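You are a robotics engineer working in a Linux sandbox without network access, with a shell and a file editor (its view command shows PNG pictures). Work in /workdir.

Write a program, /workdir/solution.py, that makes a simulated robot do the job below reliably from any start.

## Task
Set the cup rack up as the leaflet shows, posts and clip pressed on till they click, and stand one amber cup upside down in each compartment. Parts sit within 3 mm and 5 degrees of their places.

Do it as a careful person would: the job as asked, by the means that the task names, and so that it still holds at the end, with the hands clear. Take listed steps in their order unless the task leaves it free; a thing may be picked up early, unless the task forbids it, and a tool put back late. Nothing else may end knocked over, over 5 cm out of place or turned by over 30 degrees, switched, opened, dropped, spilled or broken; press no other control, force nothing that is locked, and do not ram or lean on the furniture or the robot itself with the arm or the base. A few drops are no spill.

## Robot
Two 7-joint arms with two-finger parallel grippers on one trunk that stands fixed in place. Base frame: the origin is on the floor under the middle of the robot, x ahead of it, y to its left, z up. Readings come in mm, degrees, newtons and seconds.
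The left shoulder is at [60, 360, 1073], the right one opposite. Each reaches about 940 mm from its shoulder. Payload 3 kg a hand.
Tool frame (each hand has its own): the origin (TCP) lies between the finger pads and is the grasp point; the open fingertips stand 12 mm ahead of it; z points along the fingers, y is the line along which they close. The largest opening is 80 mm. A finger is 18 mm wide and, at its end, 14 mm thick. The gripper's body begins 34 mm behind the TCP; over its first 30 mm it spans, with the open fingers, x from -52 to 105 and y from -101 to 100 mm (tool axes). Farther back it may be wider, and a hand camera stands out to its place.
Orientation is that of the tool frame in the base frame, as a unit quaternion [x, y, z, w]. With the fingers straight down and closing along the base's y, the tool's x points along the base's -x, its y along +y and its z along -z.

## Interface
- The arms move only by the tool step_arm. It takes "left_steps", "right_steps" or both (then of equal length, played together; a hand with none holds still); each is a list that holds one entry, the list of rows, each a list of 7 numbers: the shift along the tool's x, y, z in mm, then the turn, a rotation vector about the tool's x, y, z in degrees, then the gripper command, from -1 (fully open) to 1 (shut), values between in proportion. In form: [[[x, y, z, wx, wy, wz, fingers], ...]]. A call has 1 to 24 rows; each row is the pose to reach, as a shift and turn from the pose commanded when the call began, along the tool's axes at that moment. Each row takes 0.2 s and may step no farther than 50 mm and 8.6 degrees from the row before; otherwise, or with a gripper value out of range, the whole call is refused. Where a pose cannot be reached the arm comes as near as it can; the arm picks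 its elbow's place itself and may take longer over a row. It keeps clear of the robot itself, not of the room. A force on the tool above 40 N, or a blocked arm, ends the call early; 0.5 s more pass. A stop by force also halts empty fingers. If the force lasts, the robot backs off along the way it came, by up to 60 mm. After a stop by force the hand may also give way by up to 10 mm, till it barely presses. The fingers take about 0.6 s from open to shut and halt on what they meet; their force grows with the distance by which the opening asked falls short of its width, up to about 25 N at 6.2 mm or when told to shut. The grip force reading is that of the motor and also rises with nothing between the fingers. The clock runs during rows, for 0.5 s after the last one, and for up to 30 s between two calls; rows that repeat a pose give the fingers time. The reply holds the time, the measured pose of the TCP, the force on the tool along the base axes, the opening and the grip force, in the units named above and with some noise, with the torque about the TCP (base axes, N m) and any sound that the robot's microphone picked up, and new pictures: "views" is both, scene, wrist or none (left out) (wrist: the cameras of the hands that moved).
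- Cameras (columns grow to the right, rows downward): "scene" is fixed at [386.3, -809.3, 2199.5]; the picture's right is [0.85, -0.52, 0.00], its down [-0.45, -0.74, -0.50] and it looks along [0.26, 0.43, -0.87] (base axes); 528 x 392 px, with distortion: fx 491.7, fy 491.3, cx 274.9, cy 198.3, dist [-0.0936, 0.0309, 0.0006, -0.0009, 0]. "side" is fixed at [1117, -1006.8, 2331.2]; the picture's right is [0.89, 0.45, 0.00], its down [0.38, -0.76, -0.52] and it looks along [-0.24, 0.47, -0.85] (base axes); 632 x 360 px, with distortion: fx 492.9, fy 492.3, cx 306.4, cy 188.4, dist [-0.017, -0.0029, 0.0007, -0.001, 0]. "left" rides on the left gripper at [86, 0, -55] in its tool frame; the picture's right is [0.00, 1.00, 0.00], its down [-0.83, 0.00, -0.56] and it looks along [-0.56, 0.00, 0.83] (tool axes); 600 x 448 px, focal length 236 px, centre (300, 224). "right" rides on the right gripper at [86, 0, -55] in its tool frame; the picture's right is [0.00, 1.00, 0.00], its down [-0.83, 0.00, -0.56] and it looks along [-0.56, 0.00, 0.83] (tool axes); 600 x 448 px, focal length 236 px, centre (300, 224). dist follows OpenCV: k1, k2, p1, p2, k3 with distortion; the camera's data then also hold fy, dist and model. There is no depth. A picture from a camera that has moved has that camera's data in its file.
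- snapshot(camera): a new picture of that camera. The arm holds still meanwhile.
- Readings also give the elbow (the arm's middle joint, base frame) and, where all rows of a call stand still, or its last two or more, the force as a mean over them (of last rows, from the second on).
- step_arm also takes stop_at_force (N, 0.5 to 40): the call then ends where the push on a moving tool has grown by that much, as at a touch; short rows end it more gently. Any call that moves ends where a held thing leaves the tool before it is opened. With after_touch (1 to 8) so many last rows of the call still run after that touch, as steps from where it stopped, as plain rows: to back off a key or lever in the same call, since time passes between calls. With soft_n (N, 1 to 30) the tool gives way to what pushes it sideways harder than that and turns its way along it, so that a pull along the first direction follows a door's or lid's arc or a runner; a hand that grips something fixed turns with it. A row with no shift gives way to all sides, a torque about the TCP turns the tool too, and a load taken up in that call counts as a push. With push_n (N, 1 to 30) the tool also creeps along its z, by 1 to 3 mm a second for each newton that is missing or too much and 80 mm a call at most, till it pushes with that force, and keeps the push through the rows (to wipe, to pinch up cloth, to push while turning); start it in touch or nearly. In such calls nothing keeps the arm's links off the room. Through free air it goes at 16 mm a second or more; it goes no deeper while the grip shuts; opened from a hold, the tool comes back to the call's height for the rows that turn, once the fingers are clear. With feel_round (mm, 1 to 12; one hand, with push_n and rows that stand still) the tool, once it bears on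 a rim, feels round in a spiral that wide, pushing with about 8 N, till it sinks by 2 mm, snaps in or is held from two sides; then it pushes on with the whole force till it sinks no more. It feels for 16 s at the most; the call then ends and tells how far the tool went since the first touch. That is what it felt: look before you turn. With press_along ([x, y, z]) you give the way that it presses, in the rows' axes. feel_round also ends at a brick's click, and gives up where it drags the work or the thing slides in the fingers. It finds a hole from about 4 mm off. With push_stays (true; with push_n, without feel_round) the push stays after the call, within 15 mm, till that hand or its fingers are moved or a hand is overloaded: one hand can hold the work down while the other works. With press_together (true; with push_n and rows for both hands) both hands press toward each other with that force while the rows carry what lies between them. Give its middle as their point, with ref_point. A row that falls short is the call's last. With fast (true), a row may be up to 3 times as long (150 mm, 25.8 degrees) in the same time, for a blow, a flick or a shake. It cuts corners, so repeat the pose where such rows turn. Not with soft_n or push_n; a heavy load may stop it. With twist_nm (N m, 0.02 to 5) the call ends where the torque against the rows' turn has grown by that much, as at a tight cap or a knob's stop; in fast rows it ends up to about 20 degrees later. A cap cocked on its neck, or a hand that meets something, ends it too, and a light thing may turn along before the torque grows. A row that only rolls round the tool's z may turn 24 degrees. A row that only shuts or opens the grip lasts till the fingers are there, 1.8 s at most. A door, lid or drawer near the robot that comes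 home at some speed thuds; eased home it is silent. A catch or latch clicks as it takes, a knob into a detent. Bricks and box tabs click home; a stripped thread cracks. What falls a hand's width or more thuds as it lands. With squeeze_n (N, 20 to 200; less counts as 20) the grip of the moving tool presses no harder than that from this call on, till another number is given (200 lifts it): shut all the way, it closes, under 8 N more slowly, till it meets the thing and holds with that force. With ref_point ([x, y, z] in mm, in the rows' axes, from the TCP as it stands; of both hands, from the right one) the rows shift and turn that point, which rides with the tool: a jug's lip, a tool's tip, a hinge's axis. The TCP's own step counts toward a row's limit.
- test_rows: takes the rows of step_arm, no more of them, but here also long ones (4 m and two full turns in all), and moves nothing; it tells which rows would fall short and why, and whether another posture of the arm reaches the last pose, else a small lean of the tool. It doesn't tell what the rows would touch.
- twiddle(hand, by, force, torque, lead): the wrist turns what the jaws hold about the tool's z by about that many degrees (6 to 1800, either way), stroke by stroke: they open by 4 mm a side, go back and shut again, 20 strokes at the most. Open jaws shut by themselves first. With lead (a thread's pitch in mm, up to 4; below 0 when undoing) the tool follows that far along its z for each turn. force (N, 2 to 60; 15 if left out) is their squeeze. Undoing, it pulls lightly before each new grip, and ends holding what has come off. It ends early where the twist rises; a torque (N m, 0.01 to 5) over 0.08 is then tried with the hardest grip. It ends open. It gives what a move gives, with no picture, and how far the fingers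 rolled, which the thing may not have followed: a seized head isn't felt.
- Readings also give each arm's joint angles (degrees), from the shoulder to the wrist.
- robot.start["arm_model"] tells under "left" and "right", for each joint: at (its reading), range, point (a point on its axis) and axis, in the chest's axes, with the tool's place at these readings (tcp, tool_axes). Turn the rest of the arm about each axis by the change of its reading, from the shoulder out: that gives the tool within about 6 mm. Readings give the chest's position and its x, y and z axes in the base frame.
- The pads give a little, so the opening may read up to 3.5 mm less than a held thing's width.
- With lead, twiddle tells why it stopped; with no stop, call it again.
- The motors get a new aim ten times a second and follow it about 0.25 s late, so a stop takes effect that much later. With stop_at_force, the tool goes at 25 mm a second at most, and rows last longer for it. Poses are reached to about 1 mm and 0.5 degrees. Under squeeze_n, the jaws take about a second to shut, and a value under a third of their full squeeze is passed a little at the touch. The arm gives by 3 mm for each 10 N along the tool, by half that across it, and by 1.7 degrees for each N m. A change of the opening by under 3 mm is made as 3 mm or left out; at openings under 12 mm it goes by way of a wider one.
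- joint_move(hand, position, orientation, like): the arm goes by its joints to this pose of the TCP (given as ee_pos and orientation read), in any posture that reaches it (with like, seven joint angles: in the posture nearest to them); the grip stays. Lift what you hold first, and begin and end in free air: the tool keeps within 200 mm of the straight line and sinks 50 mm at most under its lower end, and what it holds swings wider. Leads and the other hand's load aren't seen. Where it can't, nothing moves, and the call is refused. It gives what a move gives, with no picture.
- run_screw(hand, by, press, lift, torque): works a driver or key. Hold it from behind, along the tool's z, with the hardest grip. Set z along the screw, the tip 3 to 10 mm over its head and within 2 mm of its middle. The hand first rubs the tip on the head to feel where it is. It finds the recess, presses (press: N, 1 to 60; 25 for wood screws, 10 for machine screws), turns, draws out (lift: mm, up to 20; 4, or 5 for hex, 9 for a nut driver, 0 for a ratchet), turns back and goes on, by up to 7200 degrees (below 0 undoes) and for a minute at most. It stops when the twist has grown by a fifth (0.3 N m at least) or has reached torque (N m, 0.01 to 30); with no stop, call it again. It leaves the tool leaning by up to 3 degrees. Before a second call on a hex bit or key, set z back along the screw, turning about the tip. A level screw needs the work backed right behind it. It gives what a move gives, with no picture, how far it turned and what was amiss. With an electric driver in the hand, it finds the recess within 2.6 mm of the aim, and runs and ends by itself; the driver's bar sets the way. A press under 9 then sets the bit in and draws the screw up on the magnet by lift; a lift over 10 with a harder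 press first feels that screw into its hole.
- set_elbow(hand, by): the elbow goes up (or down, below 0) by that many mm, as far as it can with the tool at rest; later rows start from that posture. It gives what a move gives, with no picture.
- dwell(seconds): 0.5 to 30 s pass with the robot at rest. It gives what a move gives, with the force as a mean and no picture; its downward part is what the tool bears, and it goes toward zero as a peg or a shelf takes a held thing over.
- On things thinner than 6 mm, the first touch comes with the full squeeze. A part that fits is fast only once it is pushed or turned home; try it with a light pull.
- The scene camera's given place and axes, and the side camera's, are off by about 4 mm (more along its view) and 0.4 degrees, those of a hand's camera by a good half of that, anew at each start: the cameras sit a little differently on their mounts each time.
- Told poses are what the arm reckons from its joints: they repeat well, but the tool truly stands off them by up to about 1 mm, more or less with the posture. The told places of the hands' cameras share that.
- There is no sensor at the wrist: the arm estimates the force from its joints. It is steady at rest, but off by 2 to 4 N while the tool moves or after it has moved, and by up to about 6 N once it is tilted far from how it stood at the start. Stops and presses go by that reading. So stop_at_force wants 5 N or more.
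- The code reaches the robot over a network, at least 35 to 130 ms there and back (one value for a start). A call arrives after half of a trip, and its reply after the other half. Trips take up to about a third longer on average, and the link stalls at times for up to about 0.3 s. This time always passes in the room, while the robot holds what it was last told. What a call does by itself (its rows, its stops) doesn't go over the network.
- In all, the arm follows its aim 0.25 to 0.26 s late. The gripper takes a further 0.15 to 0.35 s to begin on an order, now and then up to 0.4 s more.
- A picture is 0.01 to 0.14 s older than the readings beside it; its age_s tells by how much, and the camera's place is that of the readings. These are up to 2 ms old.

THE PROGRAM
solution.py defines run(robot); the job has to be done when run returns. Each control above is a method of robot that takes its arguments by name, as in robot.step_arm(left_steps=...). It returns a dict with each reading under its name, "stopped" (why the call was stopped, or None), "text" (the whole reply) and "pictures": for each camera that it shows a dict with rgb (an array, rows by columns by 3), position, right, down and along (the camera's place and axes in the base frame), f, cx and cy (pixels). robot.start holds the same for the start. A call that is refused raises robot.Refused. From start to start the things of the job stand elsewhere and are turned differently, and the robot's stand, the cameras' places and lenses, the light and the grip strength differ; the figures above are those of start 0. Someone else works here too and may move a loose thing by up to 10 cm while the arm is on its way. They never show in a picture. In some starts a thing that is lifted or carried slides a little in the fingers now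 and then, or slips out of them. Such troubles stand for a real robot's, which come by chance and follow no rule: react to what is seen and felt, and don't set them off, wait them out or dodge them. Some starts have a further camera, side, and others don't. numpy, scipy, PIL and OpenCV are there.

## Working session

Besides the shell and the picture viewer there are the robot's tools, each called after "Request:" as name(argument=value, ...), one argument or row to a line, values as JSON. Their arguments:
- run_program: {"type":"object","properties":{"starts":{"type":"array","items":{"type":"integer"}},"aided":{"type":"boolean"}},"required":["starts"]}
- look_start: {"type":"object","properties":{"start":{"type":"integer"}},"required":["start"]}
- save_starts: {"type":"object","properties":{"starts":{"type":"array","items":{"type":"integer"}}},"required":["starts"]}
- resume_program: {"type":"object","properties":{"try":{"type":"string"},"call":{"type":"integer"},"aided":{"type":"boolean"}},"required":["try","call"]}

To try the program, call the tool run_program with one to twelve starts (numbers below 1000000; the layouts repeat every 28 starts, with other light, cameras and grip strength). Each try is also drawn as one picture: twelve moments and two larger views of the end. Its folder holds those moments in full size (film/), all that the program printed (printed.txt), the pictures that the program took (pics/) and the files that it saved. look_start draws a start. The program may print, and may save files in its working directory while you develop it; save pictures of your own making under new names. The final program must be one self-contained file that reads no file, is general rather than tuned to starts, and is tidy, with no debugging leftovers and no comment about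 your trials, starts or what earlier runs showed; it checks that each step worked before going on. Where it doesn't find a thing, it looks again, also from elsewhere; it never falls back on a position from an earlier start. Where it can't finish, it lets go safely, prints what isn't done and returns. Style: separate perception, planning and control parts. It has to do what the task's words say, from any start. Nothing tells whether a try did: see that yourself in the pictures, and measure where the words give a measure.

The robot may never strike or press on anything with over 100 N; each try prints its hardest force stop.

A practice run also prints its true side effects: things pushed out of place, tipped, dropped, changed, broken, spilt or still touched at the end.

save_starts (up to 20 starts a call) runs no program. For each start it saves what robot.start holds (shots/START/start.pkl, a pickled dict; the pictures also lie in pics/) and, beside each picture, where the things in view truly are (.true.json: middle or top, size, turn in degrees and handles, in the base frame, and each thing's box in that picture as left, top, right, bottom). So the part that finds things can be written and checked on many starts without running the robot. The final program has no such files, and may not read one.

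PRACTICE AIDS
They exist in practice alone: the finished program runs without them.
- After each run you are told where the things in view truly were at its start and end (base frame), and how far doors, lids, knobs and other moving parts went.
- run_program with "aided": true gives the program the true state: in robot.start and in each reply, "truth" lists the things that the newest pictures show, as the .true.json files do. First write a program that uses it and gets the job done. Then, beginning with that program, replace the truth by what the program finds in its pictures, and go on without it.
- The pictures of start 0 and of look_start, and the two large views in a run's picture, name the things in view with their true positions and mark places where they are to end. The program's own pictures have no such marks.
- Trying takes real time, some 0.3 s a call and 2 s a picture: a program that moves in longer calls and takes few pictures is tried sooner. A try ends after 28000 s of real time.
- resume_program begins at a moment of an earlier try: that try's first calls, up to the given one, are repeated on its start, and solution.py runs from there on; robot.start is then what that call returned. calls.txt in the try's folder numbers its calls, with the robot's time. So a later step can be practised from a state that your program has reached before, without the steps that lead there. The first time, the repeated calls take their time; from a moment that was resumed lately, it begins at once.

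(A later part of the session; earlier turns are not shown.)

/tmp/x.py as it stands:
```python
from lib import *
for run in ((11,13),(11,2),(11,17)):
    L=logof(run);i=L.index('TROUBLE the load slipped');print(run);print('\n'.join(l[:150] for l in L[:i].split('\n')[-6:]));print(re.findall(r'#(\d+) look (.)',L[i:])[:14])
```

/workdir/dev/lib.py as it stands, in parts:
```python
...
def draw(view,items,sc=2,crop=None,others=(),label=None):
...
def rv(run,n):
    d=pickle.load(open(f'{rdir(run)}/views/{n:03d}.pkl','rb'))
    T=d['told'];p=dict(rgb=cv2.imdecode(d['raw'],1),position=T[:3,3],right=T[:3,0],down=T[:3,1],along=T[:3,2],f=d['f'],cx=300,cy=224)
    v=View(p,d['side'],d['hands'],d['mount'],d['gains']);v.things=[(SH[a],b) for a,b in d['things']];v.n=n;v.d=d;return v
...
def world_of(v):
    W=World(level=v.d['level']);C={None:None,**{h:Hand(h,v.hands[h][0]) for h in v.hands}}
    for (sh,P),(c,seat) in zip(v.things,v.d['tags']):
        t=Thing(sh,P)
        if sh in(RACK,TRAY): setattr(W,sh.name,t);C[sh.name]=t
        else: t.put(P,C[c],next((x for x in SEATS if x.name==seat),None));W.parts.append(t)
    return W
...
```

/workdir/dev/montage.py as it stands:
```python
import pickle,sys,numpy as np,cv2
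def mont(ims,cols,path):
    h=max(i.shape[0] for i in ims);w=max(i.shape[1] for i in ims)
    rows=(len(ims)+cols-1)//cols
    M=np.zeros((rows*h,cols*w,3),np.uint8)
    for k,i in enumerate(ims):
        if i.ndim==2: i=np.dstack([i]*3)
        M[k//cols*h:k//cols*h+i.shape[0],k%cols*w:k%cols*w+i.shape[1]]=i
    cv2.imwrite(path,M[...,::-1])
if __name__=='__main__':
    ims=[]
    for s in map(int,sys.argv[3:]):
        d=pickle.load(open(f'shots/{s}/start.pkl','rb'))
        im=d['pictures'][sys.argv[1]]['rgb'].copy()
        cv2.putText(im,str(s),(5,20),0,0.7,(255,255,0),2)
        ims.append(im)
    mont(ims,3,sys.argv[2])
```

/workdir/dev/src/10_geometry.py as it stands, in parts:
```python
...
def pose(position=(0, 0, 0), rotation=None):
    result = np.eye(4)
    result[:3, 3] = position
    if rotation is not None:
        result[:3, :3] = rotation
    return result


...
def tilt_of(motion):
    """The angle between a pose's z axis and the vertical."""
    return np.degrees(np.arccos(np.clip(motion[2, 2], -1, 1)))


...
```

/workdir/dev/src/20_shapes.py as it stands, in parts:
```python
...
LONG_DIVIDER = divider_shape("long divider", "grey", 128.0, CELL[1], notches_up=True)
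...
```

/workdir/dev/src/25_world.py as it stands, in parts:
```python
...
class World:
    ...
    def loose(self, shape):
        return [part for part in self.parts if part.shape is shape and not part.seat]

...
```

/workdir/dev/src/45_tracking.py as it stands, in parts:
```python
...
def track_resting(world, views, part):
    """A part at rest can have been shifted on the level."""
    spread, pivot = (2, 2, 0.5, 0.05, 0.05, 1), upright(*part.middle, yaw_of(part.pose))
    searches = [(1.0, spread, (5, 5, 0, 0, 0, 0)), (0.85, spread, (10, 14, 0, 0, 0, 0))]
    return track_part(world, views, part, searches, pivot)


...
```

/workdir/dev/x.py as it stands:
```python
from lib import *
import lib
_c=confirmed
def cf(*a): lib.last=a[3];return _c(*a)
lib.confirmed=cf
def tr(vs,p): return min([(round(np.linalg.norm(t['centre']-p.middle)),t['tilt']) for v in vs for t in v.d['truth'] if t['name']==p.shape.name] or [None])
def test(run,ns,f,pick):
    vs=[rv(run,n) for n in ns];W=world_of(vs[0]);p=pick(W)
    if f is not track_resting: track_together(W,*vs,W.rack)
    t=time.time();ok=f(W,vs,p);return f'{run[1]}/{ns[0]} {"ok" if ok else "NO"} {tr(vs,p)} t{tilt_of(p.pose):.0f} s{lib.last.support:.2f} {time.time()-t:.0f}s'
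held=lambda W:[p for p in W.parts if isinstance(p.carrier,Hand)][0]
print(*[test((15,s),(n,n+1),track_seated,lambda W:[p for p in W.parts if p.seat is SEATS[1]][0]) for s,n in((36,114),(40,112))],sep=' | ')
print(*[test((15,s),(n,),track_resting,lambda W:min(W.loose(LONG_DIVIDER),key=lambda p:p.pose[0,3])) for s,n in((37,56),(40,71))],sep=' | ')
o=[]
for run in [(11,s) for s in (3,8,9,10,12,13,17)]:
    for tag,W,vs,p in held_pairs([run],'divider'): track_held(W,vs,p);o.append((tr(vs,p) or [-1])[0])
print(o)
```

```bash
cd /workdir/dev; cat src/60_planning.py src/70_arms.py
```

```text
# ======================================================================================
# Planning: reach, free room and routes
# ======================================================================================

SHOULDERS = {"left": np.array([60.0, 360.0, 1073.0]), "right": np.array([60.0, -360.0, 1073.0])}
OTHER = {"left": "right", "right": "left"}
OUTWARD = {"left": 1, "right": -1}
ARM_LENGTH, WRIST_TO_TCP, WRIST_OFFSET = 719.0, 207.0, 88.0
MIDDLE_ROLL, MOST_ROLL, MOST_LEAN = {"left": -45, "right": 45}, 153, 58
CAMERA_PLACE, CAMERA_LEAN = np.array([86.0, 0.0, -55.0]), 34.0
WIDE_OPEN = 80.0
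HAND_SPHERES = np.array([(0, y, -10, 30) for y in (-40, 0, 40)] + [(0, y, -72, 45) for y in (-70, -25, 25, 70)]
                        + [(90, 0, -65, 35)] + [(0, 0, z, 58) for z in (-125, -175, -225)], float)


def pointing(yaw, lean=0.0):
    """The tool looking along `yaw` with its fingers down, leant forward about their closing line."""
    return turn(z=yaw) @ turn(y=180 - lean)


def lean_of(tool):
    return 180 - tilt_of(tool)


def looking_at(target, yaw, elevation, distance):
    """The tool pose whose camera looks down at the target by `elevation`, along `yaw`."""
    tool = pointing(yaw, 90 - elevation - CAMERA_LEAN)
    eye = apply(pose(target) @ turn(z=yaw) @ turn(y=elevation), (-distance, 0, 0))
    return pose(eye) @ tool @ pose(-CAMERA_PLACE)


def parked(side):
    return shift(640, 430 * OUTWARD[side], 1000) @ pointing(0)


def bearing(side, point):
    away = point - SHOULDERS[side]
    return np.degrees(np.arctan2(away[1], away[0]))


def shoulder_from_wrist(side, tool):
    return apply(inverse(tool), SHOULDERS[side]) + WRIST_TO_TCP * UP


def roll_of(side, tool):
    """How far the last joint has turned the hand's camera away from the shoulder."""
    x, y, _ = shoulder_from_wrist(side, tool)
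    return (np.degrees(np.arctan2(y, x)) - MIDDLE_ROLL[side] + 180) % 360 - 180 + MIDDLE_ROLL[side]


def spare_roll(side, tool):
    """How far the last joint is from its ends; the more the hand leans, the more that depends on the elbow."""
    return MOST_ROLL - 0.7 * lean_of(tool) - abs(roll_of(side, tool) - MIDDLE_ROLL[side])


def spare_reach(side, tool):
    """By how much the arm is short of being stretched at a tool pose; negative where it cannot get there."""
    if lean_of(tool) > MOST_LEAN or spare_roll(side, tool) < 0:
        return -np.inf
    x, y, z = shoulder_from_wrist(side, tool)
    return ARM_LENGTH - np.hypot(np.hypot(x, y) - WRIST_OFFSET, z)


def arm_spheres(side, tool):
    """Spheres (x, y, z, radius) that cover the hand, the wrist and the forearm."""
    shoulder = SHOULDERS[side]
    wrist = apply(tool, (*WRIST_OFFSET * unit(shoulder_from_wrist(side, tool)[:2]), -WRIST_TO_TCP))
    bend = np.sqrt(max(ARM_LENGTH ** 2 - np.sum((wrist - shoulder) ** 2), 0))
    forearm = np.linspace(wrist, (wrist + shoulder + bend * UP) / 2, 6)
    return np.vstack([np.c_[apply(tool, HAND_SPHERES[:, :3]), HAND_SPHERES[:, 3]], np.c_[forearm, np.full(6, 85)]])


def arms_clear(side, tools, other_tool, margin=42.0):
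    """Whether an arm keeps clear of the other one at all these tool poses."""
    own, other = np.vstack([arm_spheres(side, tool) for tool in tools]), arm_spheres(OTHER[side], other_tool)
    return bool(np.min(cdist(own[:, :3], other[:, :3]) - own[:, 3:] - other[:, 3]) > margin)


@lru_cache(maxsize=64)
def hand_corners(gap):
    """The points of a hand that can be its lowest."""
    ys = (-gap / 2 - 14, -gap / 2, gap / 2, gap / 2 + 14)
    return np.vstack([lattice((-6, 6), ys, [12]), lattice((-9, 9), ys, [9]),
                      lattice((-15, 15), np.linspace(-101, 101, 9), [-36]),
                      lattice((-53, 72, 112), (-20, 20), (-44, -84)), circle(70, -250, 8)[:, :3]])


def backed_off(tool, distance):
    """The tool drawn back as steeply as it can go without a finger brushing what lies between them."""
    closing = tool[:3, 1]
    return pose(distance * unit(UP - closing[2] * closing)) @ tool


def free_room(tool, gap, obstacles, level):
    """The room, up to 10 mm, that the obstacle points and the table leave a hand that comes from above."""
    lowest = apply(tool, hand_corners(gap))[:, 2].min()
    near = obstacles[(obstacles[:, 2] > lowest - 10) & (np.abs(obstacles[:, :2] - tool[:2, 3]).max(axis=1) < 150)]
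    room = min(lowest - level, 10.0)
    for distance in (0, 12, 30):
        if len(near) and room > 0:
            room = min(room, clearance(hand_solids(gap), apply(inverse(backed_off(tool, distance)), near)))
    return room


def stations(start, route, spacing=25.0):
    """Closely spaced poses along a route."""
    tools = []
    for first, second in zip([start, *route], route):
        distance, angle = apart(first, second)
        count = 1 + int(max(distance, 2 * angle) / spacing)
        tools += [between(first, second, (k + 1) / count) for k in range(count)]
    return tools


def plan_route(side, start, goal, moving, obstacles, level):
    """Waypoints up, across and down to the goal that keep the moving points (tool frame) above all obstacles."""
    way = [start, goal]
    rolls = [roll_of(side, tool) for tool in way]
    if abs(rolls[1] - rolls[0]) > 120:
        middle = between(start, goal, 0.5)[:3, 3]
        way.insert(1, pose(middle) @ pointing(bearing(side, middle) + np.mean(rolls)))
    height, tree = -np.inf, cKDTree(obstacles[:, :2])
    for tool in [start, *stations(start, way[1:])]:
        points = apply(tool, moving)
        tops = [obstacles[below, 2].max(initial=level + MAT_HEIGHT) for below in tree.query_ball_point(points[:, :2], 28)]
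        height = max(height, tool[2, 3] + np.max(tops - points[:, 2]) + 15)
    raised = [shift(z=max(0, height - tool[2, 3])) @ tool for tool in way]
    route = [*raised, goal]
    return [tool for before, tool in zip([start, *route], route) if max(apart(before, tool)) > 1e-3] or [goal]


# ======================================================================================
# Planning: grasps, pushes and viewpoints
# ======================================================================================

@dataclass
class Grasp:
    """A tool pose in a thing's frame, the thing's width there, and what speaks against it.

    The fingers come `slack` wider than the thing, and turned by `skew`, by which they turn it as they shut.
    """
    tool: np.ndarray
    width: float
    cost: float = 0.0
    slack: float = 15.0
    skew: tuple = (0, 0, 0)

    @property
    def opening(self):
        return min(self.width + self.slack, WIDE_OPEN)


@dataclass
class Transfer:
    """How a hand takes a thing and brings it to a goal, with the tool's poses there."""
    side: str
    thing: Thing
    grasp: Grasp
    take: np.ndarray
    leave: np.ndarray
    cost: float


@lru_cache
def grasps(shape):
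    """The grasps from above on a standing thing, the best first."""
    if shape is RACK:
        found = [Grasp(shift(RACK_WALL / 2 - RACK_HALF[0], offset, RACK_HEIGHT - 4 + up) @ pointing(yaw, lean),
                       RACK_WALL, 0.1 * abs(offset) + 0.3 * abs(lean) + up)
                 for offset, yaw, lean, up in product((0, 70, -70), (90, -90), (0, 15, -15, -30), (0, 9))]
    elif shape in DIVIDERS:
        found = [Grasp(shift(0, offset, shape.height - 4) @ pointing(-90, lean), shape.width,
                       0.15 * abs(offset) + 0.3 * abs(lean))
                 for offset, lean in product((0, 20, -20, 40, -40), range(-30, 19, 6))]
    elif shape is CLIP:
        found = [Grasp(shift(z=shape.height - 3) @ pointing(-90, lean), shape.width, 0.3 * abs(lean))
                 for lean in range(-30, 21, 10)]
    else:
        z, leans = (POST_SHOULDER - 8, range(0, 41, 8)) if shape is POST else (CUP_HEIGHT - 13, range(-30, 26, 5))
        found = [Grasp(shift(z=z) @ pointing(0, lean) @ shift(z=-3), shape.width, 0.3 * abs(lean)) for lean in leans]
    return sorted(found, key=lambda grasp: grasp.cost)


@lru_cache
def spins(shape):
    """The turns about its own z that leave a shape as it is."""
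    step = 15 if shape.rounds else 360 if shape in (RACK, TRAY) else 180
    return [turn(z=angle) for angle in range(0, 360, step)]


def strain_of(side, tool, roll=0.0, margin=1.0):
    """How awkward a tool pose is for an arm that would like a certain roll; infinite if it cannot get there."""
    spare = spare_reach(side, tool)
    if spare < 8 * margin:
        return np.inf
    return 0.4 * max(0, 30 - spare) + 0.01 * abs(roll_of(side, tool) - roll) + 0.1 * max(0, 18 - spare_roll(side, tool))


def easiest(side, tools, roll, gap, obstacles, level, margin=1.0):
    """The least strain among tool poses, and the pose that has it; infinite if the hand gets to none."""
    best = (np.inf, None)
    for strain, k in sorted((strain_of(side, tool, roll, margin), k) for k, tool in enumerate(tools)):
        if strain < best[0]:
            room = free_room(tools[k], gap, obstacles, level)
            if room > 1.5 * margin and strain + max(0, 7 - room) < best[0]:
                best = (strain + max(0, 7 - room), tools[k])
    return best


def plan_transfer(world, things, goal, choice):
    """The easiest way to bring one of some like things to the goal with one of a choice of grasps, or None."""
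    best = None
    for thing in things:
        ends = [(place, obstacle_points(world.others(thing, *world.load(thing))
                                        + placed_at(place, world.members(thing)))) for place in (goal, thing.pose)]
        for grasp, side in product(choice, SHOULDERS):
            cost, tools = grasp.cost, []
            for place, obstacles in ends:
                if cost < (best.cost - 0.5 if best else np.inf):
                    options = [place @ spin @ grasp.tool for spin in spins(thing.shape)]
                    roll = roll_of(side, tools[0]) if tools else 0.0
                    strain, tool = easiest(side, options, roll, grasp.opening, obstacles, world.level)
                    cost, tools = cost + strain, [tool, *tools]
            if cost < (best.cost - 0.5 if best else np.inf):
                best = Transfer(side, thing, grasp, *tools, cost)
    return best


def plan_delivery(world, side, part, own, goal, margin=0.3):
    """The tool pose that brings a part, held at the pose `own` in the tool frame, to the goal; or None."""
    tools = [goal @ spin @ inverse(own) for spin in spins(part.shape)]
    return easiest(side, tools, 0.0, part.shape.width + 10, obstacle_points(world.others(part)), world.level, margin)[1]


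def plan_press(world, part):
    """The side and the tool pose that set the shut fingertips on top of a part, or None."""
    obstacles = obstacle_points(world.others(part))
    for lean, side in product((0, 8, 16, 24), SHOULDERS):
        tools = [part.pose @ shift(z=part.shape.height) @ pointing(yaw, lean) @ shift(z=-12) for yaw in range(0, 360, 30)]
        tool = easiest(side, tools, 0.0, 0.0, obstacles, world.level)[1]
        if tool is not None:
            return side, tool
    return None


def plan_drag(world, carrier, goal):
    """How to slide the rack by its front wall, or the tray by a divider or else a post that stands in it."""
    def handles(shapes):
        return [Grasp(part.own @ spin @ grasp.tool, grasp.width, grasp.cost + 0.05 * part.own[0, 3] + abs(part.own[1, 3]))
                for part in world.load(carrier) if part.shape in shapes
                for grasp in grasps(part.shape) for spin in spins(part.shape)]

    choices = [grasps(RACK)] if carrier.shape is RACK else [handles(DIVIDERS), handles([POST])]
    return next(filter(None, (plan_transfer(world, [carrier], goal, choice) for choice in choices)), None)


def plan_push(world, carrier, target):
    """The side and the tool poses (before, at and after the touch) to push a carrier with two fingers, or None."""
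    way = apply(inverse(carrier.pose), target)
    axis = int(abs(way[1]) > abs(way[0]))
    half, lean, height = (RACK_HALF, 30, 48) if carrier.shape is RACK else (TRAY_HALF, 0, 2.5)
    touch = upright(*carrier.pose[:2, 3], world.level, yaw_of(carrier.pose) + 90 * axis + 180 * (way[axis] < 0))
    touch = touch @ shift(-half[axis] - 8, 0, height)
    tools = [touch @ shift(x) @ pointing(0, lean) @ shift(z=-12) for x in (-10, 0, abs(way[axis]))]
    room = free_room(tools[0], WIDE_OPEN, obstacle_points(world.others()), world.level)
    spares = {side: min(spare_reach(side, tool) for tool in tools) for side in SHOULDERS}
    side = max(spares, key=spares.get)
    return (side, *tools) if spares[side] > 8 and room > 1.5 else None


def viewpoints(side, target, level, swings, elevations, distances):
    """Tool poses within reach and well above the table from which a hand's camera sees the target."""
    for swing, elevation, distance in product(swings, elevations, distances):
        tool = looking_at(target, bearing(side, target) + swing, elevation, distance)
        if 25 < spare_reach(side, tool) < 400 and apply(tool, hand_corners(WIDE_OPEN))[:, 2].min() > level + 135:
            yield tool


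def plan_overviews(side, target, level, swings):
    """For each swing to the side, the steepest view of the target that the hand can get."""
    firsts = [next(viewpoints(side, target, level, [swing], range(65, 24, -5), (320, 380)), None) for swing in swings]
    return [tool for tool in firsts if tool is not None]


def plan_close_views(side, target, level, swings):
    """A steep and a flat view of the target, from as near as the hand gets."""
    firsts = [next(viewpoints(side, target, level, (1.4 * swing, swing), range(top, 24, -5), range(220, 401, 45)), None)
              for swing, top in zip(swings, (65, 45))]
    return [tool for tool in firsts if tool is not None]


def plan_watch(world, side, present, holder, gap, shape, place):
    """Where one hand watches best a part that the other holds, across that hand's own line of sight."""
    points = apply(place, shape.skin[::3])
    middle = points.mean(axis=0)
    across = unit(np.cross(UP, middle - apply(holder, CAMERA_PLACE)))

    def worth(tool):
        eye = apply(tool, CAMERA_PLACE)
        hidden = hidden_by(hand_solids(gap), *(apply(inverse(holder), p) for p in (eye, points)), 2.0)
        return (1 - hidden.mean()) * (0.3 + abs(unit(middle - eye) @ across)) / np.linalg.norm(middle - eye)

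    def effort(tool):
        return 0.85 if tool is present else 1 + apart(present, tool)[0] / 2000

    options = [*viewpoints(side, middle - 30 * UP, world.level, range(-60, 61, 15), (27, 35, 43), (300, 360, 420, 480))]
    if unit(apply(turn(y=CAMERA_LEAN), apply(inverse(present), middle) - CAMERA_PLACE))[2] > 0.93:
        options.append(present)
    for tool in sorted(options, key=lambda tool: -worth(tool) / effort(tool)):
        if arms_clear(side, stations(present, [tool], 50), holder) and arms_clear(side, [tool], holder, 50):
            return tool
    return present


# ======================================================================================
# Control: the arms
# ======================================================================================

MAX_ROWS = 24
EASY_POSTURE, MOST_TWISTS = [0, 20, 0, 100, 0, 60, 0], (100, 125, 150)


class Trouble(Exception):
    """A step did not go as planned."""


class Arm:
    """One arm with its hand and camera, and their newest readings. `pose` is that of the tool."""

    def __init__(self, arms, side):
        self.arms, self.side = arms, side
        self.mount, self.gains = np.eye(4), np.ones(3)
        self.read(arms.robot.start)
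        self.opening, self.held_width = self.gap, None

    def read(self, reply):
        rotation = Rotation.from_quat(reply[f"{self.side}_orientation"]).as_matrix()
        self.pose = pose(reply[f"{self.side}_ee_pos"], rotation)
        self.gap = reply[f"{self.side}_finger_gap"]
        self.force = np.array(reply[f"{self.side}_wrist_force"])
        self.wound = bool(np.any(np.abs(reply[f"{self.side}_joint angles"][0:6:2]) > MOST_TWISTS))

    @property
    def other(self):
        return self.arms[OTHER[self.side]]

    def play(self, path, **options):
        """Runs through up to MAX_ROWS tool poses. Returns why it stopped early, or None."""
        fingers = float(np.clip(1 - 2 * self.opening / WIDE_OPEN, -1, 1))
        rows = [[*as_step(inverse(self.pose) @ tool).tolist(), fingers] for tool in path]
        stopped = self.arms.call("step_arm", **{f"{self.side}_steps": [rows]}, **options)["stopped"]
        for arm in self.arms.values():
            if arm.held_width and (arm.gap < arm.held_width - 2 or arm is self and "left the tool" in (stopped or "")):
                arm.held_width = None
                raise Trouble(f"the load slipped in the {arm.side} hand")
        return stopped

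    def rows(self, waypoints, pace):
        """Tool poses at most `pace` apart that ease from waypoint to waypoint, in pieces of one call each."""
        path = []
        for first, second in zip([self.pose, *waypoints], waypoints):
            distance, angle = apart(first, second)
            ease_in = [] if path else [0.4]
            speeds = ease_in + [1.0] * int(np.ceil(max(distance / pace, angle / 7.5) - sum(ease_in) - 0.4)) + [0.4]
            path += [between(first, second, share) for share in np.cumsum(speeds) / sum(speeds)]
        return np.array_split(np.array(path), -(-len(path) // MAX_ROWS))

    def move(self, *waypoints, pace=30.0, **options):
        """Goes straight from waypoint to waypoint, expecting nothing in the way."""
        for piece in self.rows(waypoints, pace):
            stopped = self.play(piece, **options)
            distance, angle = apart(self.pose, piece[-1])
            if stopped or distance > 15 or angle > 5:
                raise Trouble(stopped or f"the {self.side} arm fell short")

    def rise(self, height, **options):
        self.move(shift(z=height) @ self.pose, **options)

    def feel(self, *waypoints, force=8.0, pace=5.0):
        """Goes slowly through the waypoints till it touches. Returns how far above the last one it ends."""
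        for piece in self.rows(waypoints, pace):
            if self.play(piece, stop_at_force=force):
                break
        return self.pose[2, 3] - waypoints[-1][2, 3]

    def change_posture(self, tool):
        self.arms.call("joint_move", hand=self.side, position=tool[:3, 3].tolist(), like=EASY_POSTURE,
                       orientation=Rotation.from_matrix(tool[:3, :3]).as_quat().tolist())

    def open(self, opening):
        self.opening, self.held_width = min(opening, WIDE_OPEN), None
        self.play([self.pose] * 3)

    def grip(self, width):
        self.open(0.0)
        if not max(width - 4, 1.5) < self.gap < width + 3:
            raise Trouble(f"the fingers shut to {self.gap:.0f} mm instead of {width:.0f} mm")
        self.held_width = self.gap

    def look(self):
        picture = self.arms.robot.snapshot(camera=self.side)["pictures"][self.side]
        hands = {arm.side: (arm.pose, arm.gap) for arm in self.arms.values()}
        return View(picture, self.side, hands, self.mount, self.gains)


class Arms(dict):
    """Both arms by their sides, and the number of clicks heard so far."""

    def __init__(self, robot):
        self.robot, self.clicks = robot, 0
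        super().__init__({side: Arm(self, side) for side in SHOULDERS})

    def from_above(self):
        return sorted(self.values(), key=lambda arm: -arm.pose[2, 3])

    def call(self, control, **arguments):
        try:
            reply = getattr(self.robot, control)(**arguments)
        except self.robot.Refused as refusal:
            raise Trouble(str(refusal)) from refusal
        for arm in self.values():
            arm.read(reply)
        self.clicks += any(sound in str(reply.get("heard")) for sound in ("snap", "click"))
        return reply
```

```bash
cd /workdir/dev; sed -i 's/(40,111)/(40,112)/; /^print(\*\[test((15,s),(n,n+1),track_held/d' x.py; time python3 x.py; cat src/40_finding.py src/25_world.py
```

```text
36/114 ok (66, 17) t0 s0.28 1s | 40/112 ok (50, 15) t0 s0.23 1s
37/56 ok (48, 4) t5 s0.62 0s | 40/71 ok (48, 0) t0 s0.69 0s
[2, 1, 2, 1, 2, 2, 2, 2, 1, 1, 1, 1, 2, 1, 1, 2, 3, 2, 3, 2, 1, 2, 2, 2, 2, 1, 1, 1]
# ======================================================================================
# Perception: finding things
# ======================================================================================

ON_LEVEL = (6, 6, 1.5, 0.15, 0.15, 3)


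def white_gains(view, level):
    """Channel gains that turn the bare table top grey."""
    points = lattice(*[np.arange(*span, 12) for span in WORK_AREA], [level])
    colours = sample(view.raw.astype(np.float32), view.project(points[view.sees(points)]))
    bright, dim = colours.max(axis=1), colours.min(axis=1)
    plain = colours[(dim > 0.75 * bright) & (bright > 90) & (bright < 245)]
    if len(plain) < 30:
        return np.ones(3)
    middle = np.median(plain / plain.mean(axis=1, keepdims=True), axis=0)
    return 1 / middle


def evidence(view, colour, level):
    """Per pixel: above zero where it has the colour, below where it has not, zero where a hand hides the table."""
    rows, columns = np.mgrid[4:view.raw.shape[0]:8, 4:view.raw.shape[1]:8]
    clear = view.sees(view.onto_level(np.c_[columns.ravel(), rows.ravel()], level)).reshape(rows.shape)
    clear = cv2.resize(clear.astype(np.float32), view.raw.shape[1::-1])
    return cv2.GaussianBlur((view.mask(colour) - 0.5) * clear, (0, 0), 1.5)


def rim_scores(maps, shape, poses, border):
    """For level poses (x, y, z, yaw): how much the shape's rim has its colour while a border round it has not."""
    cos, sin = np.cos(np.radians(poses[:, 3:])), np.sin(np.radians(poses[:, 3:]))

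    def placed(points):
        x, y, z = points.T
        return np.stack([cos * x - sin * y, sin * x + cos * y, 0 * cos + z], -1) + poses[:, None, :3]

    rim = shape.body[::2]
    around = rim * [*(1 + border / np.abs(rim[:, :2]).max(axis=0)), 1]
    rings = [placed(points) for points in (rim, around, around * [1, 1, 0])]
    scores = np.zeros(len(poses))
    for view, image in maps:
        on_rim, by_rim, by_foot = (sample(image, view.project(ring)) for ring in rings)
        scores += (on_rim - np.minimum(by_rim, by_foot)).mean(axis=1)
    return scores


def find_level_thing(views, members, level, others=(), last_seen=None):
    """Searches the work area for the rack or the tray, the first of the members. Returns its pose and the fit."""
    shape = members[0][0]
    maps = [(view, evidence(view, shape.colour, level)) for view in views]
    xs, ys = [np.arange(low + 70, high - 70, 14) for low, high in WORK_AREA]
    yaws = np.arange(-42, 43, 6.0) + (0 if last_seen is None else yaw_of(last_seen))
    poses = np.array(list(product(xs, ys, [level], yaws)))
    scores = rim_scores(maps, shape, poses, 24)
    peaks = np.flatnonzero(scores >= maximum_filter(scores.reshape(len(xs), len(ys), -1), 3).ravel())
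    fine = np.array(list(product(np.arange(-21, 22, 3), np.arange(-21, 22, 3), [0], np.arange(-6, 6.1, 1.5))))
    results = [] if last_seen is None else [fit_pose(views, members, last_seen, ON_LEVEL, (9, 9, 0, 0, 0, 3), others)]
    for peak in peaks[np.argsort(-scores[peaks])[:3]]:
        near = poses[peak] + fine
        guess = upright(*near[np.argmax(rim_scores(maps, shape, near, 10))])
        for spans in ((8, 8, 0, 0, 0, 3), (32, 32, 0, 0, 0, 0), (17, 17, 0, 0, 0, 0), (4, 4, 4, 0, 0, 0)):
            guess, fit = fit_pose(views, members, guess, ON_LEVEL, spans, others)
        results.append((guess, fit))
    return max(results, key=lambda result: result[1].support * min(1, result[1].edges / 150))


def calibrate_mount(views, rack):
    """The mounting error of one hand's camera, from its finger pads and the level rack in its views."""
    def seen_rack(view):
        return lambda x: view.tool @ inverse(nudge(x)) @ inverse(view.tool) @ rack @ nudge(x[6:])

    sightings = [pads_sighting(view) for view in views] * 2 + [Sighting(v, RACK, seen_rack(v)) for v in views]
    fit = fit_edges(sightings, (2, 2, 2, 0.4, 0.4, 0.4, 5, 5, 5, 0.001, 0.001, 2))
    return nudge(fit.unknowns), rack @ nudge(fit.unknowns[6:])


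def shift_of_mount(views):
    """A first estimate of a camera's mounting error, from the finger pads alone."""
    fit = fit_edges([pads_sighting(view) for view in views], (5, 5, 5, 0.01, 0.01, 0.01), (9, 6, 9, 0, 0, 0))
    return nudge(fit.unknowns)


def amber_discs(view, z, step=2.0):
    """Points on a level plane where the view shows a ring of edges as wide as a cup's top, with amber inside."""
    xs, ys = [np.arange(*span, step) for span in WORK_AREA]
    pixels = view.project(lattice(xs, ys, [z])).reshape(len(xs), len(ys), 2)
    along_x, along_y = np.gradient(cv2.GaussianBlur(sample(view.rgb, pixels), (0, 0), 0.7), axis=(0, 1))
    xx, yy, xy = [(a * b).sum(axis=2) for a, b in ((along_x, along_x), (along_y, along_y), (along_x, along_y))]
    x, y = np.mgrid[-28:29:step, -28:29:step]
    radius, angle = np.hypot(x, y), np.arctan2(y, x)
    ring = np.exp(-0.5 * ((radius - CUP_TOP_RADIUS) / 1.5) ** 2)
    rings = sum(cv2.filter2D(part / (xx + yy + 12), -1, ring * wave(2 * angle) / ring.sum())
                for part, wave in ((xx - yy, np.cos), (2 * xy, np.sin)))
    scores = rings * cv2.filter2D(sample(view.mask("amber"), pixels), -1, (radius < 18) / np.sum(radius < 18))
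    peaks = np.argwhere((scores > 0.27) & (scores >= maximum_filter(scores, 11)))
    return [(xs[i], ys[j]) for i, j in sorted(peaks, key=lambda peak: -scores[tuple(peak)])[:16]]


def find_standing_cups(views, level, others):
    """The poses of the upside-down cups in the views that are not among the other (shape, pose)."""
    guesses = [shift(x, y, level + MAT_HEIGHT) for view in views for x, y in amber_discs(view, level + MAT_HEIGHT + 91)]
    fits = [fit_pose(views, alone(CUP), guess, (4, 4, 5, 0.1, 0.1, 0.1), (7, 7, 11, 0, 0, 0), others) for guess in guesses]
    found = []
    for place, _ in sorted(fits, key=lambda result: -result[1].support):
        screens = others + [(CUP, cup) for cup in found]
        if all(np.hypot(*(place - other)[:2, 3]) > 50 for shape, other in screens if shape is CUP):
            place, fit = fit_pose(views, alone(CUP), place, (4, 4, 5, 0.1, 0.1, 0.1), None, screens)
            if confirmed(views, CUP, place, fit, screens):
                found.append(place)
    return found


# ======================================================================================
# What is known of the table
# ======================================================================================

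TABLE_HEIGHT = 740.0
WORK_AREA = ((560.0, 1040.0), (-700.0, 500.0))


@dataclass(eq=False)
class Seat:
    """A place in the rack, given in the rack's frame."""
    name: str
    shape: Shape
    place: np.ndarray

    @property
    def depth(self):
        return RACK_HEIGHT - self.place[2, 3]

    def holds(self, own, slack=0.0):
        """Whether a part with this pose in the rack sits here. Slots and sockets guide dividers and posts."""
        error = inverse(nearest_like(self.shape, self.place, own)) @ own
        play = 2.2 if self.shape in (CUP, CLIP) else 4.0
        return np.hypot(*error[:2, 3]) < play + slack and abs(error[2, 3]) < 4 + slack and tilt_of(error) < 4 + slack


def leaflet_seats():
    """The places in the order of the leaflet's steps."""
    depths, sides = {1: "far", 0: "middle", -1: "near"}, {1: "left", 0: "middle", -1: "right"}
    seats = [Seat(f"{depths[i]} long divider", LONG_DIVIDER, upright(i * CELL[0] / 2, 0, RACK_FLOOR))
             for i in (1, -1)]
    seats += [Seat(f"{sides[j]} short divider", SHORT_DIVIDER, upright(0, j * CELL[1] / 2, RACK_FLOOR, 90))
              for j in (-1, 1)]
    seats += [Seat(f"{depths[i]} {sides[j]} post", POST, upright(i * SOCKET[0], j * SOCKET[1], RACK_HEIGHT - POST_PEG))
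              for i, j in ((1, -1), (1, 1), (-1, 1), (-1, -1))]
    seats.append(Seat("clip", CLIP, upright(RACK_WALL / 2 - RACK_HALF[0], 0, RACK_HEIGHT - CLIP_LEGS)))
    seats += [Seat(f"{depths[i]} {sides[j]} cup", CUP, upright(i * (CELL[0] + 0.4), j * (CELL[1] + 0.4), RACK_FLOOR))
              for i in (1, 0, -1) for j in (1, 0, -1)]
    return seats


def nearest_like(shape, goal, place):
    """Of the poses in which a shape looks as it does at the goal, the one nearest to a place."""
    spin = yaw_of(inverse(goal) @ place)
    return goal @ turn(z=spin if shape.rounds else 180 * round(spin / 180))


SEATS = leaflet_seats()
TRAY_STANDS = ([(LONG_DIVIDER, shift(x, 0, TRAY_HEIGHT)) for x in FORK_ROWS[:2]]
               + [(SHORT_DIVIDER, shift(x, 0, TRAY_HEIGHT)) for x in FORK_ROWS[2:]]
               + [(POST, shift(FRONT_ROW, y, TRAY_HEIGHT)) for y in RINGS]
               + [(CLIP, shift(FRONT_ROW, RIB, TRAY_HEIGHT))])


@dataclass(eq=False)
class Thing:
    """A thing whose pose `own` is given on its carrier (rack, tray or hand), or else in the base frame."""
    shape: Shape
    own: np.ndarray
    carrier: object = None
    seat: Seat = None
    clicked: bool = False

    @property
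    def pose(self):
        return self.own if self.carrier is None else self.carrier.pose @ self.own

    @property
    def middle(self):
        return self.shape.middle_at(self.pose)

    def put(self, place, carrier=None, seat=None):
        self.own = place if carrier is None else inverse(carrier.pose) @ place
        self.carrier, self.seat = carrier, seat


@dataclass
class World:
    level: float = TABLE_HEIGHT
    rack: Thing = None
    tray: Thing = None
    parts: list = field(default_factory=list)

    def things(self):
        return [thing for thing in (self.rack, self.tray, *self.parts) if thing]

    def load(self, carrier):
        return [part for part in self.parts if part.carrier is carrier]

    def members(self, carrier, without=()):
        return alone(carrier.shape) + [(part.shape, part.own) for part in self.load(carrier) if part not in without]

    def others(self, *without):
        return [(thing.shape, thing.pose) for thing in self.things() if thing not in without]

    def loose(self, shape):
        return [part for part in self.parts if part.shape is shape and not part.seat]

    def open_seats(self):
        return [seat for seat in SEATS if not any(part.seat is seat for part in self.parts)]

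    def missing(self):
        """The shapes of which fewer parts are known than the rack takes."""
        return list(Counter(seat.shape for seat in SEATS) - Counter(part.shape for part in self.parts))

    def goal(self, seat):
        return self.rack.pose @ seat.place

    def blocked(self, seat):
        """Whether a loose part lies in or over a seat."""
        points = [apply(inverse(seat.place) @ part.own, part.shape.skin) for part in self.load(self.rack) if not part.seat]
        return any(clearance(seat.shape.solids, skin * [1, 1, 0] + 20 * UP) < 0 for skin in points)

    def floor_of(self, part):
        return self.level + {self.tray: TRAY_HEIGHT, self.rack: RACK_FLOOR}.get(part.carrier, 0)

    def levelled(self, carrier):
        return upright(*carrier.pose[:2, 3], self.level, yaw_of(carrier.pose))

    def free_stands(self, shape):
        """The stands in the tray that no known part is in."""
        taken = [part.own for part in self.load(self.tray) if part.shape is shape]
        return [own for kind, own in TRAY_STANDS if kind is shape and all(apart(own, other)[0] > 20 for other in taken)]

    def add(self, shape, place):
        """Takes note of a part, with the carrier that it stands on and the seat that it sits in."""
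        part = Thing(shape, place)
        for carrier, half in ((self.tray, TRAY_HALF), (self.rack, RACK_HALF)):
            if carrier and np.all(np.abs(apply(inverse(carrier.pose), place[:3, 3])[:2]) < half):
                part.put(place, carrier)
        if part.carrier is self.rack:
            part.seat = next((seat for seat in self.open_seats() if seat.shape is shape and seat.holds(part.own)), None)
        self.parts.append(part)


real	0m52.620s
user	1m25.555s
sys	0m3.362s
```

```bash
cd /workdir/dev; cat > x.py <<'E'
from lib import *
ims=[]
for s,n in((37,56),(40,71)):
    v=rv((15,s),n);W=world_of(v);p=min(W.loose(LONG_DIVIDER),key=lambda p:p.pose[0,3])
    print(p.middle);track_resting(W,[v],p);print(p.middle,tilt_of(p.pose),[(t['centre'],t['tilt']) for t in v.d['truth'] if t['name']==p.shape.name])
    ims.append(draw(v,[(p.shape,p.pose)],1,label=n))
v=rv((15,41),383);ims.append(draw(v,v.things,1,label=383))
print([(t['centre'],t['tilt']) for t in v.d['truth'] if t['name']=='cup'])
v=rv((15,41),382);ims.append(draw(v,v.things,1,label=382))
mont(ims,2,'/tmp/a.png')
E
python3 x.py; grep -n "#38[0-9] " /workdir/runs/015_start41/log.txt | cut -c1-200; cat src/30_vision.py
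```

```text
[682.86 187.45 767.23]
[679.8  196.68 775.69] 4.92908553041018 [([689.0, 142.0, 770.0], 0), ([727.0, 194.0, 770.0], 4)]
[682.82 210.25 771.71]
[682.72 211.22 771.69] 0.23617479173072428 [([678.0, 163.0, 770.0], 0), ([732.0, -122.0, 768.0], 0)]
[]
742:#380 t797 w991 stand_by/go R [ 746.7 -439.1  991.7] g 79.6 F [-2.9  1.5  1.3] j -5 33 0  
743:#381 look R review/overviews
753:#382 t802 w996 take/go R [ 704.1 -322.2  879. ] g 61.5 F [1.7 0.3 2.6] j 9 30 -6  
754:#383 look R fetch/take
758:#384 t804 w998 back_off/rise R [ 704.1 -321.5  905.4] g 61.5 F [-0.8  0.3  0.3] j 9 28 -6  
759:#385 t806 w1000 stand_by/go R [643.3 -99.1 992.7] g 79.6 F [0.7 0.4 2.2] j 21 23 1  
760:#386 look R review_carrier/overviews
761:#387 t808 w1002 stand_by/go R [ 646.1 -153.9  993.4] g 79.6 F [-1.5  2.   0.7] j 14 21 5  
762:#388 look R review_carrier/overviews
779:#389 t823 w1021 stand_by/go L [761.3 233.6 991.6] g 79.9 F [-0.2 -0.6  0.8] j 41 46 -45  
# ======================================================================================
# Perception: pictures, colours and the fitting of shapes to edges
# ======================================================================================

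def ramp(values, low, high):
    return np.clip((values - low) / (high - low), 0, 1)


def sample(image, pixels):
    """The image at pixel positions of any array shape; zero outside it."""
    flat = np.clip(pixels.reshape(-1, 2), -9, 9999).astype(np.float32)
    padded = np.zeros((-(-max(len(flat), 1) // 512) * 512, 2), np.float32)
    padded[:len(flat)] = flat
    values = cv2.remap(image, padded.reshape(-1, 512, 2), None, cv2.INTER_LINEAR)
    return values.reshape(-1, *image.shape[2:])[:len(flat)].reshape(*pixels.shape[:-1], *image.shape[2:])


class View:
    """A picture of a hand camera, with the hands as they stood when it was taken."""

    def __init__(self, picture, side, hands, mount=np.eye(4), gains=np.ones(3)):
        axes = Rotation.from_matrix(np.array([picture[k] for k in ("right", "down", "along")], float).T)
        self.told = pose(picture["position"], axes.as_matrix())
        self.focal = picture["f"]
        self.centre = np.array([picture["cx"], picture["cy"]]) - 0.5
        self.side, self.hands = side, hands
        self.tool, self.gap = hands[side]
        self.raw = np.asarray(picture["rgb"])[..., :3]
        self.correct(mount, gains)

    def correct(self, mount, gains):
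        """Applies the camera's mounting error (a pose in the tool frame) and its white balance."""
        self.camera = self.tool @ mount @ inverse(self.tool) @ self.told
        self.rgb = cv2.GaussianBlur(np.minimum(self.raw * np.float32(gains / np.min(gains)), 255), (0, 0), 0.6)
        self._masks = {}

    def displace(self, motion):
        self.camera = motion @ self.camera

    @property
    def eye(self):
        return self.camera[:3, 3]

    def project(self, points):
        local = apply(inverse(self.camera), points)
        return local[..., :2] / np.maximum(local[..., 2:], 1e-3) * self.focal + self.centre

    def onto_level(self, pixels, z):
        """Where the rays through the pixels meet a level plane."""
        rays = np.c_[(pixels - self.centre) / self.focal, np.ones(len(pixels))] @ self.camera[:3, :3].T
        return self.eye + rays * (z - self.eye[2]) / np.minimum(rays[:, 2:], -1e-3)

    def framed(self, pixels, border=4):
        return np.all((pixels > border) & (pixels < np.array(self.raw.shape[1::-1]) - 1 - border), axis=-1)

    def sees(self, points, others=(), halo=0.5):
        """Which points lie in the picture and behind neither a hand nor another (shape, pose)."""
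        seen = self.framed(self.project(points))
        screens = [(hand_solids(gap, side != self.side), tool, 1.5 if side == self.side else 4.0)
                   for side, (tool, gap) in self.hands.items()]
        for solids, place, margin in screens + [(shape.solids, place, halo) for shape, place in others]:
            back = inverse(place)
            seen[seen] = ~hidden_by(solids, apply(back, self.eye), apply(back, points[seen]), margin)
        return seen

    def mask(self, colour):
        """How well each pixel has a colour, from 0 to 1."""
        if colour not in self._masks:
            self._masks[colour] = colour_mask(self.rgb, colour).astype(np.float32)
        return self._masks[colour]


# For each colour: the hues at which it fades in and out, and its least saturation.
COLOURS = {"tan": ((24, 32, 58, 75), 0.14), "orange": ((6, 12, 32, 38), 0.45), "amber": ((4, 10, 34, 40), 0.5),
           "red": ((-25, -15, 7, 12), 0.35), "green": ((65, 85, 160, 175), 0.22), "blue": ((195, 205, 255, 285), 0.22)}
# How far the glow of the tray moves the hue of a shaded side.
GLOW = {"green": -22, "blue": 22}


def colour_mask(rgb, colour):
    hue, saturation, value = cv2.split(cv2.cvtColor(rgb, cv2.COLOR_RGB2HSV))
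    glare = ramp(value, 235, 250)
    if colour == "glare":
        return glare
    if colour == "dark":
        return 1 - ramp(value, 70, 110)
    if colour == "grey":
        return 1 - ramp(saturation, 0.5, 0.7)
    hues, least = COLOURS[colour]
    hue = np.where(hue > 320, hue - 360, hue)
    yellowed, paled = 10 * glare, 0.4 * least * glare
    glow = GLOW.get(colour, 0) * (1 - ramp(value, 80, 110))
    fit = ramp(hue - np.minimum(glow, 0), *hues[:2]) * (1 - ramp(hue - np.maximum(glow, yellowed), *hues[2:]))
    fit *= ramp(saturation + paled, least, least + 0.12)
    if colour == "tan":
        fit *= 1 - ramp(saturation + 0.3 * glare, 0.62, 0.78)
    return fit * ramp(value, 12, 30)


def colour_share(views, shape, place, others=()):
    """The share of a shape's visible body that has its colour, and the share that is visible."""
    points = apply(place, shape.body)
    values = [sample(view.mask(shape.colour), view.project(points[view.sees(points, others)])) for view in views]
    seen = max(len(v) for v in values) / len(points)
    return (float(np.concatenate(values).mean()) if seen else 0.0), seen


PROFILE_STEP = 0.5


@dataclass
class Sighting:
    """A shape in a view. `place` gives its pose for the unknowns of a fit."""
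    view: View
    shape: Shape
    place: callable
    others: tuple = ()
    screened: bool = True

    def profiles(self, unknowns, reach):
        """Edge strength across each visible edge, within `reach` pixels, and how the edge moves with the unknowns."""
        view, place = self.view, self.place(unknowns)
        outline = self.shape.outline(apply(inverse(place), view.eye))
        if self.screened:
            outline = outline[view.sees(apply(place, outline[:, :3]), self.others)]
        points = outline[:, :3]
        pixels = view.project(apply(place, points))
        along = unit(view.project(apply(place, points + 0.1 * outline[:, 3:6])) - pixels)
        across = along[:, ::-1] * [-1, 1]
        brighter = ((view.project(apply(place, points + 0.1 * outline[:, 6:])) - pixels) * across).sum(axis=1)
        slopes = np.zeros((len(points), len(unknowns)))
        for k, step in enumerate(0.01 * np.eye(len(unknowns))):
            slopes[:, k] = ((view.project(apply(self.place(unknowns + step), points)) - pixels) * across).sum(1) / 0.01

        offsets = np.arange(-reach - 2, reach + 2.01, PROFILE_STEP)
        spots = pixels[:, None] + offsets[:, None] * across[:, None]
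        before, middle, after = (sample(view.rgb, spots + t * along[:, None]) for t in (-1, 0, 1))
        colours = (before + middle + after) / 3
        steps = colours[:, 5:-3] - colours[:, 3:-5]
        rise = np.linalg.norm(steps, axis=2) * (steps.sum(axis=2) * brighter[:, None] >= -1e-6)
        drift = np.linalg.norm(after - before, axis=2)[:, 4:-4] / 2
        floor = 5 + 0.06 * colours[:, 4:-4].mean(axis=2)
        strength = rise ** 2 / (rise ** 2 + floor ** 2 + 4 * drift ** 2)
        tinted = np.maximum(sample(view.mask(self.shape.colour), spots), 0.6 * sample(view.mask("glare"), spots))
        strength *= 0.75 if self.shape.glossy else 0.25 + 0.75 * np.maximum(tinted[:, :-8], tinted[:, 8:])
        strength *= view.framed(spots[:, 4:-4], 2)
        return rise, strength * (rise >= maximum_filter1d(rise, 7, axis=1)), slopes


@dataclass
class Fit:
    unknowns: np.ndarray
    support: float
    edges: int
    doubt: np.ndarray


def search_edges(peaks, slopes, spans, reach):
    """The change of the unknowns, within their spans, that lays the most edges on those seen."""
    thin = max(1, len(peaks) // 300)
    peaks, slopes = peaks[::thin], slopes[::thin]
    pace = np.maximum(np.sqrt(np.mean(slopes ** 2, axis=0)), 1e-6)
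    counts = np.minimum(np.ceil(spans * pace / 0.7), 15000 ** (1 / np.count_nonzero(spans)) // 2).astype(int)
    grid = np.stack(np.meshgrid(*[np.linspace(-s, s, 2 * n + 1) for s, n in zip(spans, counts)]), -1)
    grid = grid.reshape(-1, len(spans))
    blur = max(0.7, 0.8 * np.max(spans * pace / np.maximum(counts, 1))) / PROFILE_STEP
    wide = np.pad(peaks, ((0, 0), (12, 12)))
    wide = np.max([np.roll(wide, k, axis=1) * np.exp(-0.5 * (k / blur) ** 2) for k in range(-10, 11)], axis=0)
    columns = np.clip(np.rint((grid @ slopes.T + reach) / PROFILE_STEP) + 12, 0, wide.shape[1] - 1).astype(int)
    scores = wide[np.arange(len(peaks)), columns].mean(axis=1)
    scores -= 0.01 * ((grid / np.maximum(spans, 1e-6)) ** 2).sum(axis=1)
    return grid[np.argmax(scores)]


def fit_edges(sightings, spread, spans=None):
    """Fits the unknowns, expected within `spread` of zero, so that the shapes' edges meet those seen.

    With `spans`, the unknowns are first searched that far to either side.
    """
    spread = np.asarray(spread, float)
    unknowns = np.zeros(len(spread))

    def measure(reach):
        return [np.vstack(part) for part in zip(*(s.profiles(unknowns, reach) for s in sightings))]

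    slopes = measure(1)[2]
    if len(slopes) < 10:
        return Fit(unknowns, 0.0, 0, spread)
    if spans is not None:
        spans = np.asarray(spans, float)
        reach = int(np.clip(np.percentile(np.abs(slopes) @ spans, 90), 4, 45))
        unknowns = search_edges(*measure(reach)[1:], spans, reach)

    reach, support, normal = 4, 0.0, np.diag(spread ** -2.0)
    for tolerances in ((1.5, 1.2, 0.9), (0.8, 0.6, 0.5, 0.5)):
        rise, peaks, slopes = measure(reach)
        if len(slopes) < 10:
            return Fit(unknowns, 0.0, 0, spread)
        bend = np.minimum(rise[:, :-2] - 2 * rise[:, 1:-1] + rise[:, 2:], -1e-6)
        fraction = np.clip(0.5 * (rise[:, :-2] - rise[:, 2:]) / bend, -0.5, 0.5)
        found = (np.arange(1, rise.shape[1] - 1) + fraction) * PROFILE_STEP - reach
        change, rows = np.zeros(len(spread)), np.arange(len(slopes))
        for tolerance in tolerances:
            weights = peaks[:, 1:-1] * np.exp(-0.5 * ((found - (slopes @ change)[:, None]) / tolerance) ** 2)
            best = weights.argmax(axis=1)
            weighted = slopes.T * weights[rows, best]
            normal = weighted @ slopes + np.diag(spread ** -2.0)
            change = np.linalg.solve(normal, weighted @ found[rows, best] - unknowns / spread ** 2)
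            support = float(weights[rows, best].mean())
        unknowns = unknowns + change
    return Fit(unknowns, support, len(slopes), np.sqrt(np.diag(np.linalg.inv(normal))))


def alone(shape):
    return [(shape, np.eye(4))]


def placed_at(place, members):
    return [(shape, place @ own) for shape, own in members]


def obstacle_points(others):
    return np.vstack([np.zeros((0, 3))] + [apply(place, shape.skin) for shape, place in others])


def fit_pose(views, members, guess, spread, spans=None, others=(), pivot=None):
    """Refines the pose of a rigid group of (shape, pose in the group).

    The unknowns are a shift and a turn in the frame `pivot`, by default the group's own.
    """
    pivot = guess if pivot is None else pivot
    rest = inverse(pivot) @ guess
    sightings = []
    for k, (shape, own) in enumerate(members):
        screens = [*others, *placed_at(guess, members[:k] + members[k + 1:])]
        sightings += [Sighting(view, shape, lambda step, tail=rest @ own: pivot @ nudge(step) @ tail, screens)
                      for view in views]
    fit = fit_edges(sightings, spread, spans)
    return pivot @ nudge(fit.unknowns) @ rest, fit


def pads_sighting(view):
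    """The view's own finger pads, for a fit whose first six unknowns move the camera in the tool frame."""
    return Sighting(view, pads_shape(view.gap), lambda x: view.tool @ inverse(nudge(x)), screened=False)

Traceback (most recent call last):
  File "/workdir/dev/x.py", line 9, in <module>
    v=rv((15,41),382);ims.append(draw(v,v.things,1,label=382))
  File "/workdir/dev/lib.py", line 39, in rv
    d=pickle.load(open(f'{rdir(run)}/views/{n:03d}.pkl','rb'))
                  ~~~~^^^^^^^^^^^^^^^^^^^^^^^^^^^^^^^^^^^^^^^
FileNotFoundError: [Errno 2] No such file or directory: '/workdir/runs/015_start41/views/382.pkl'
```

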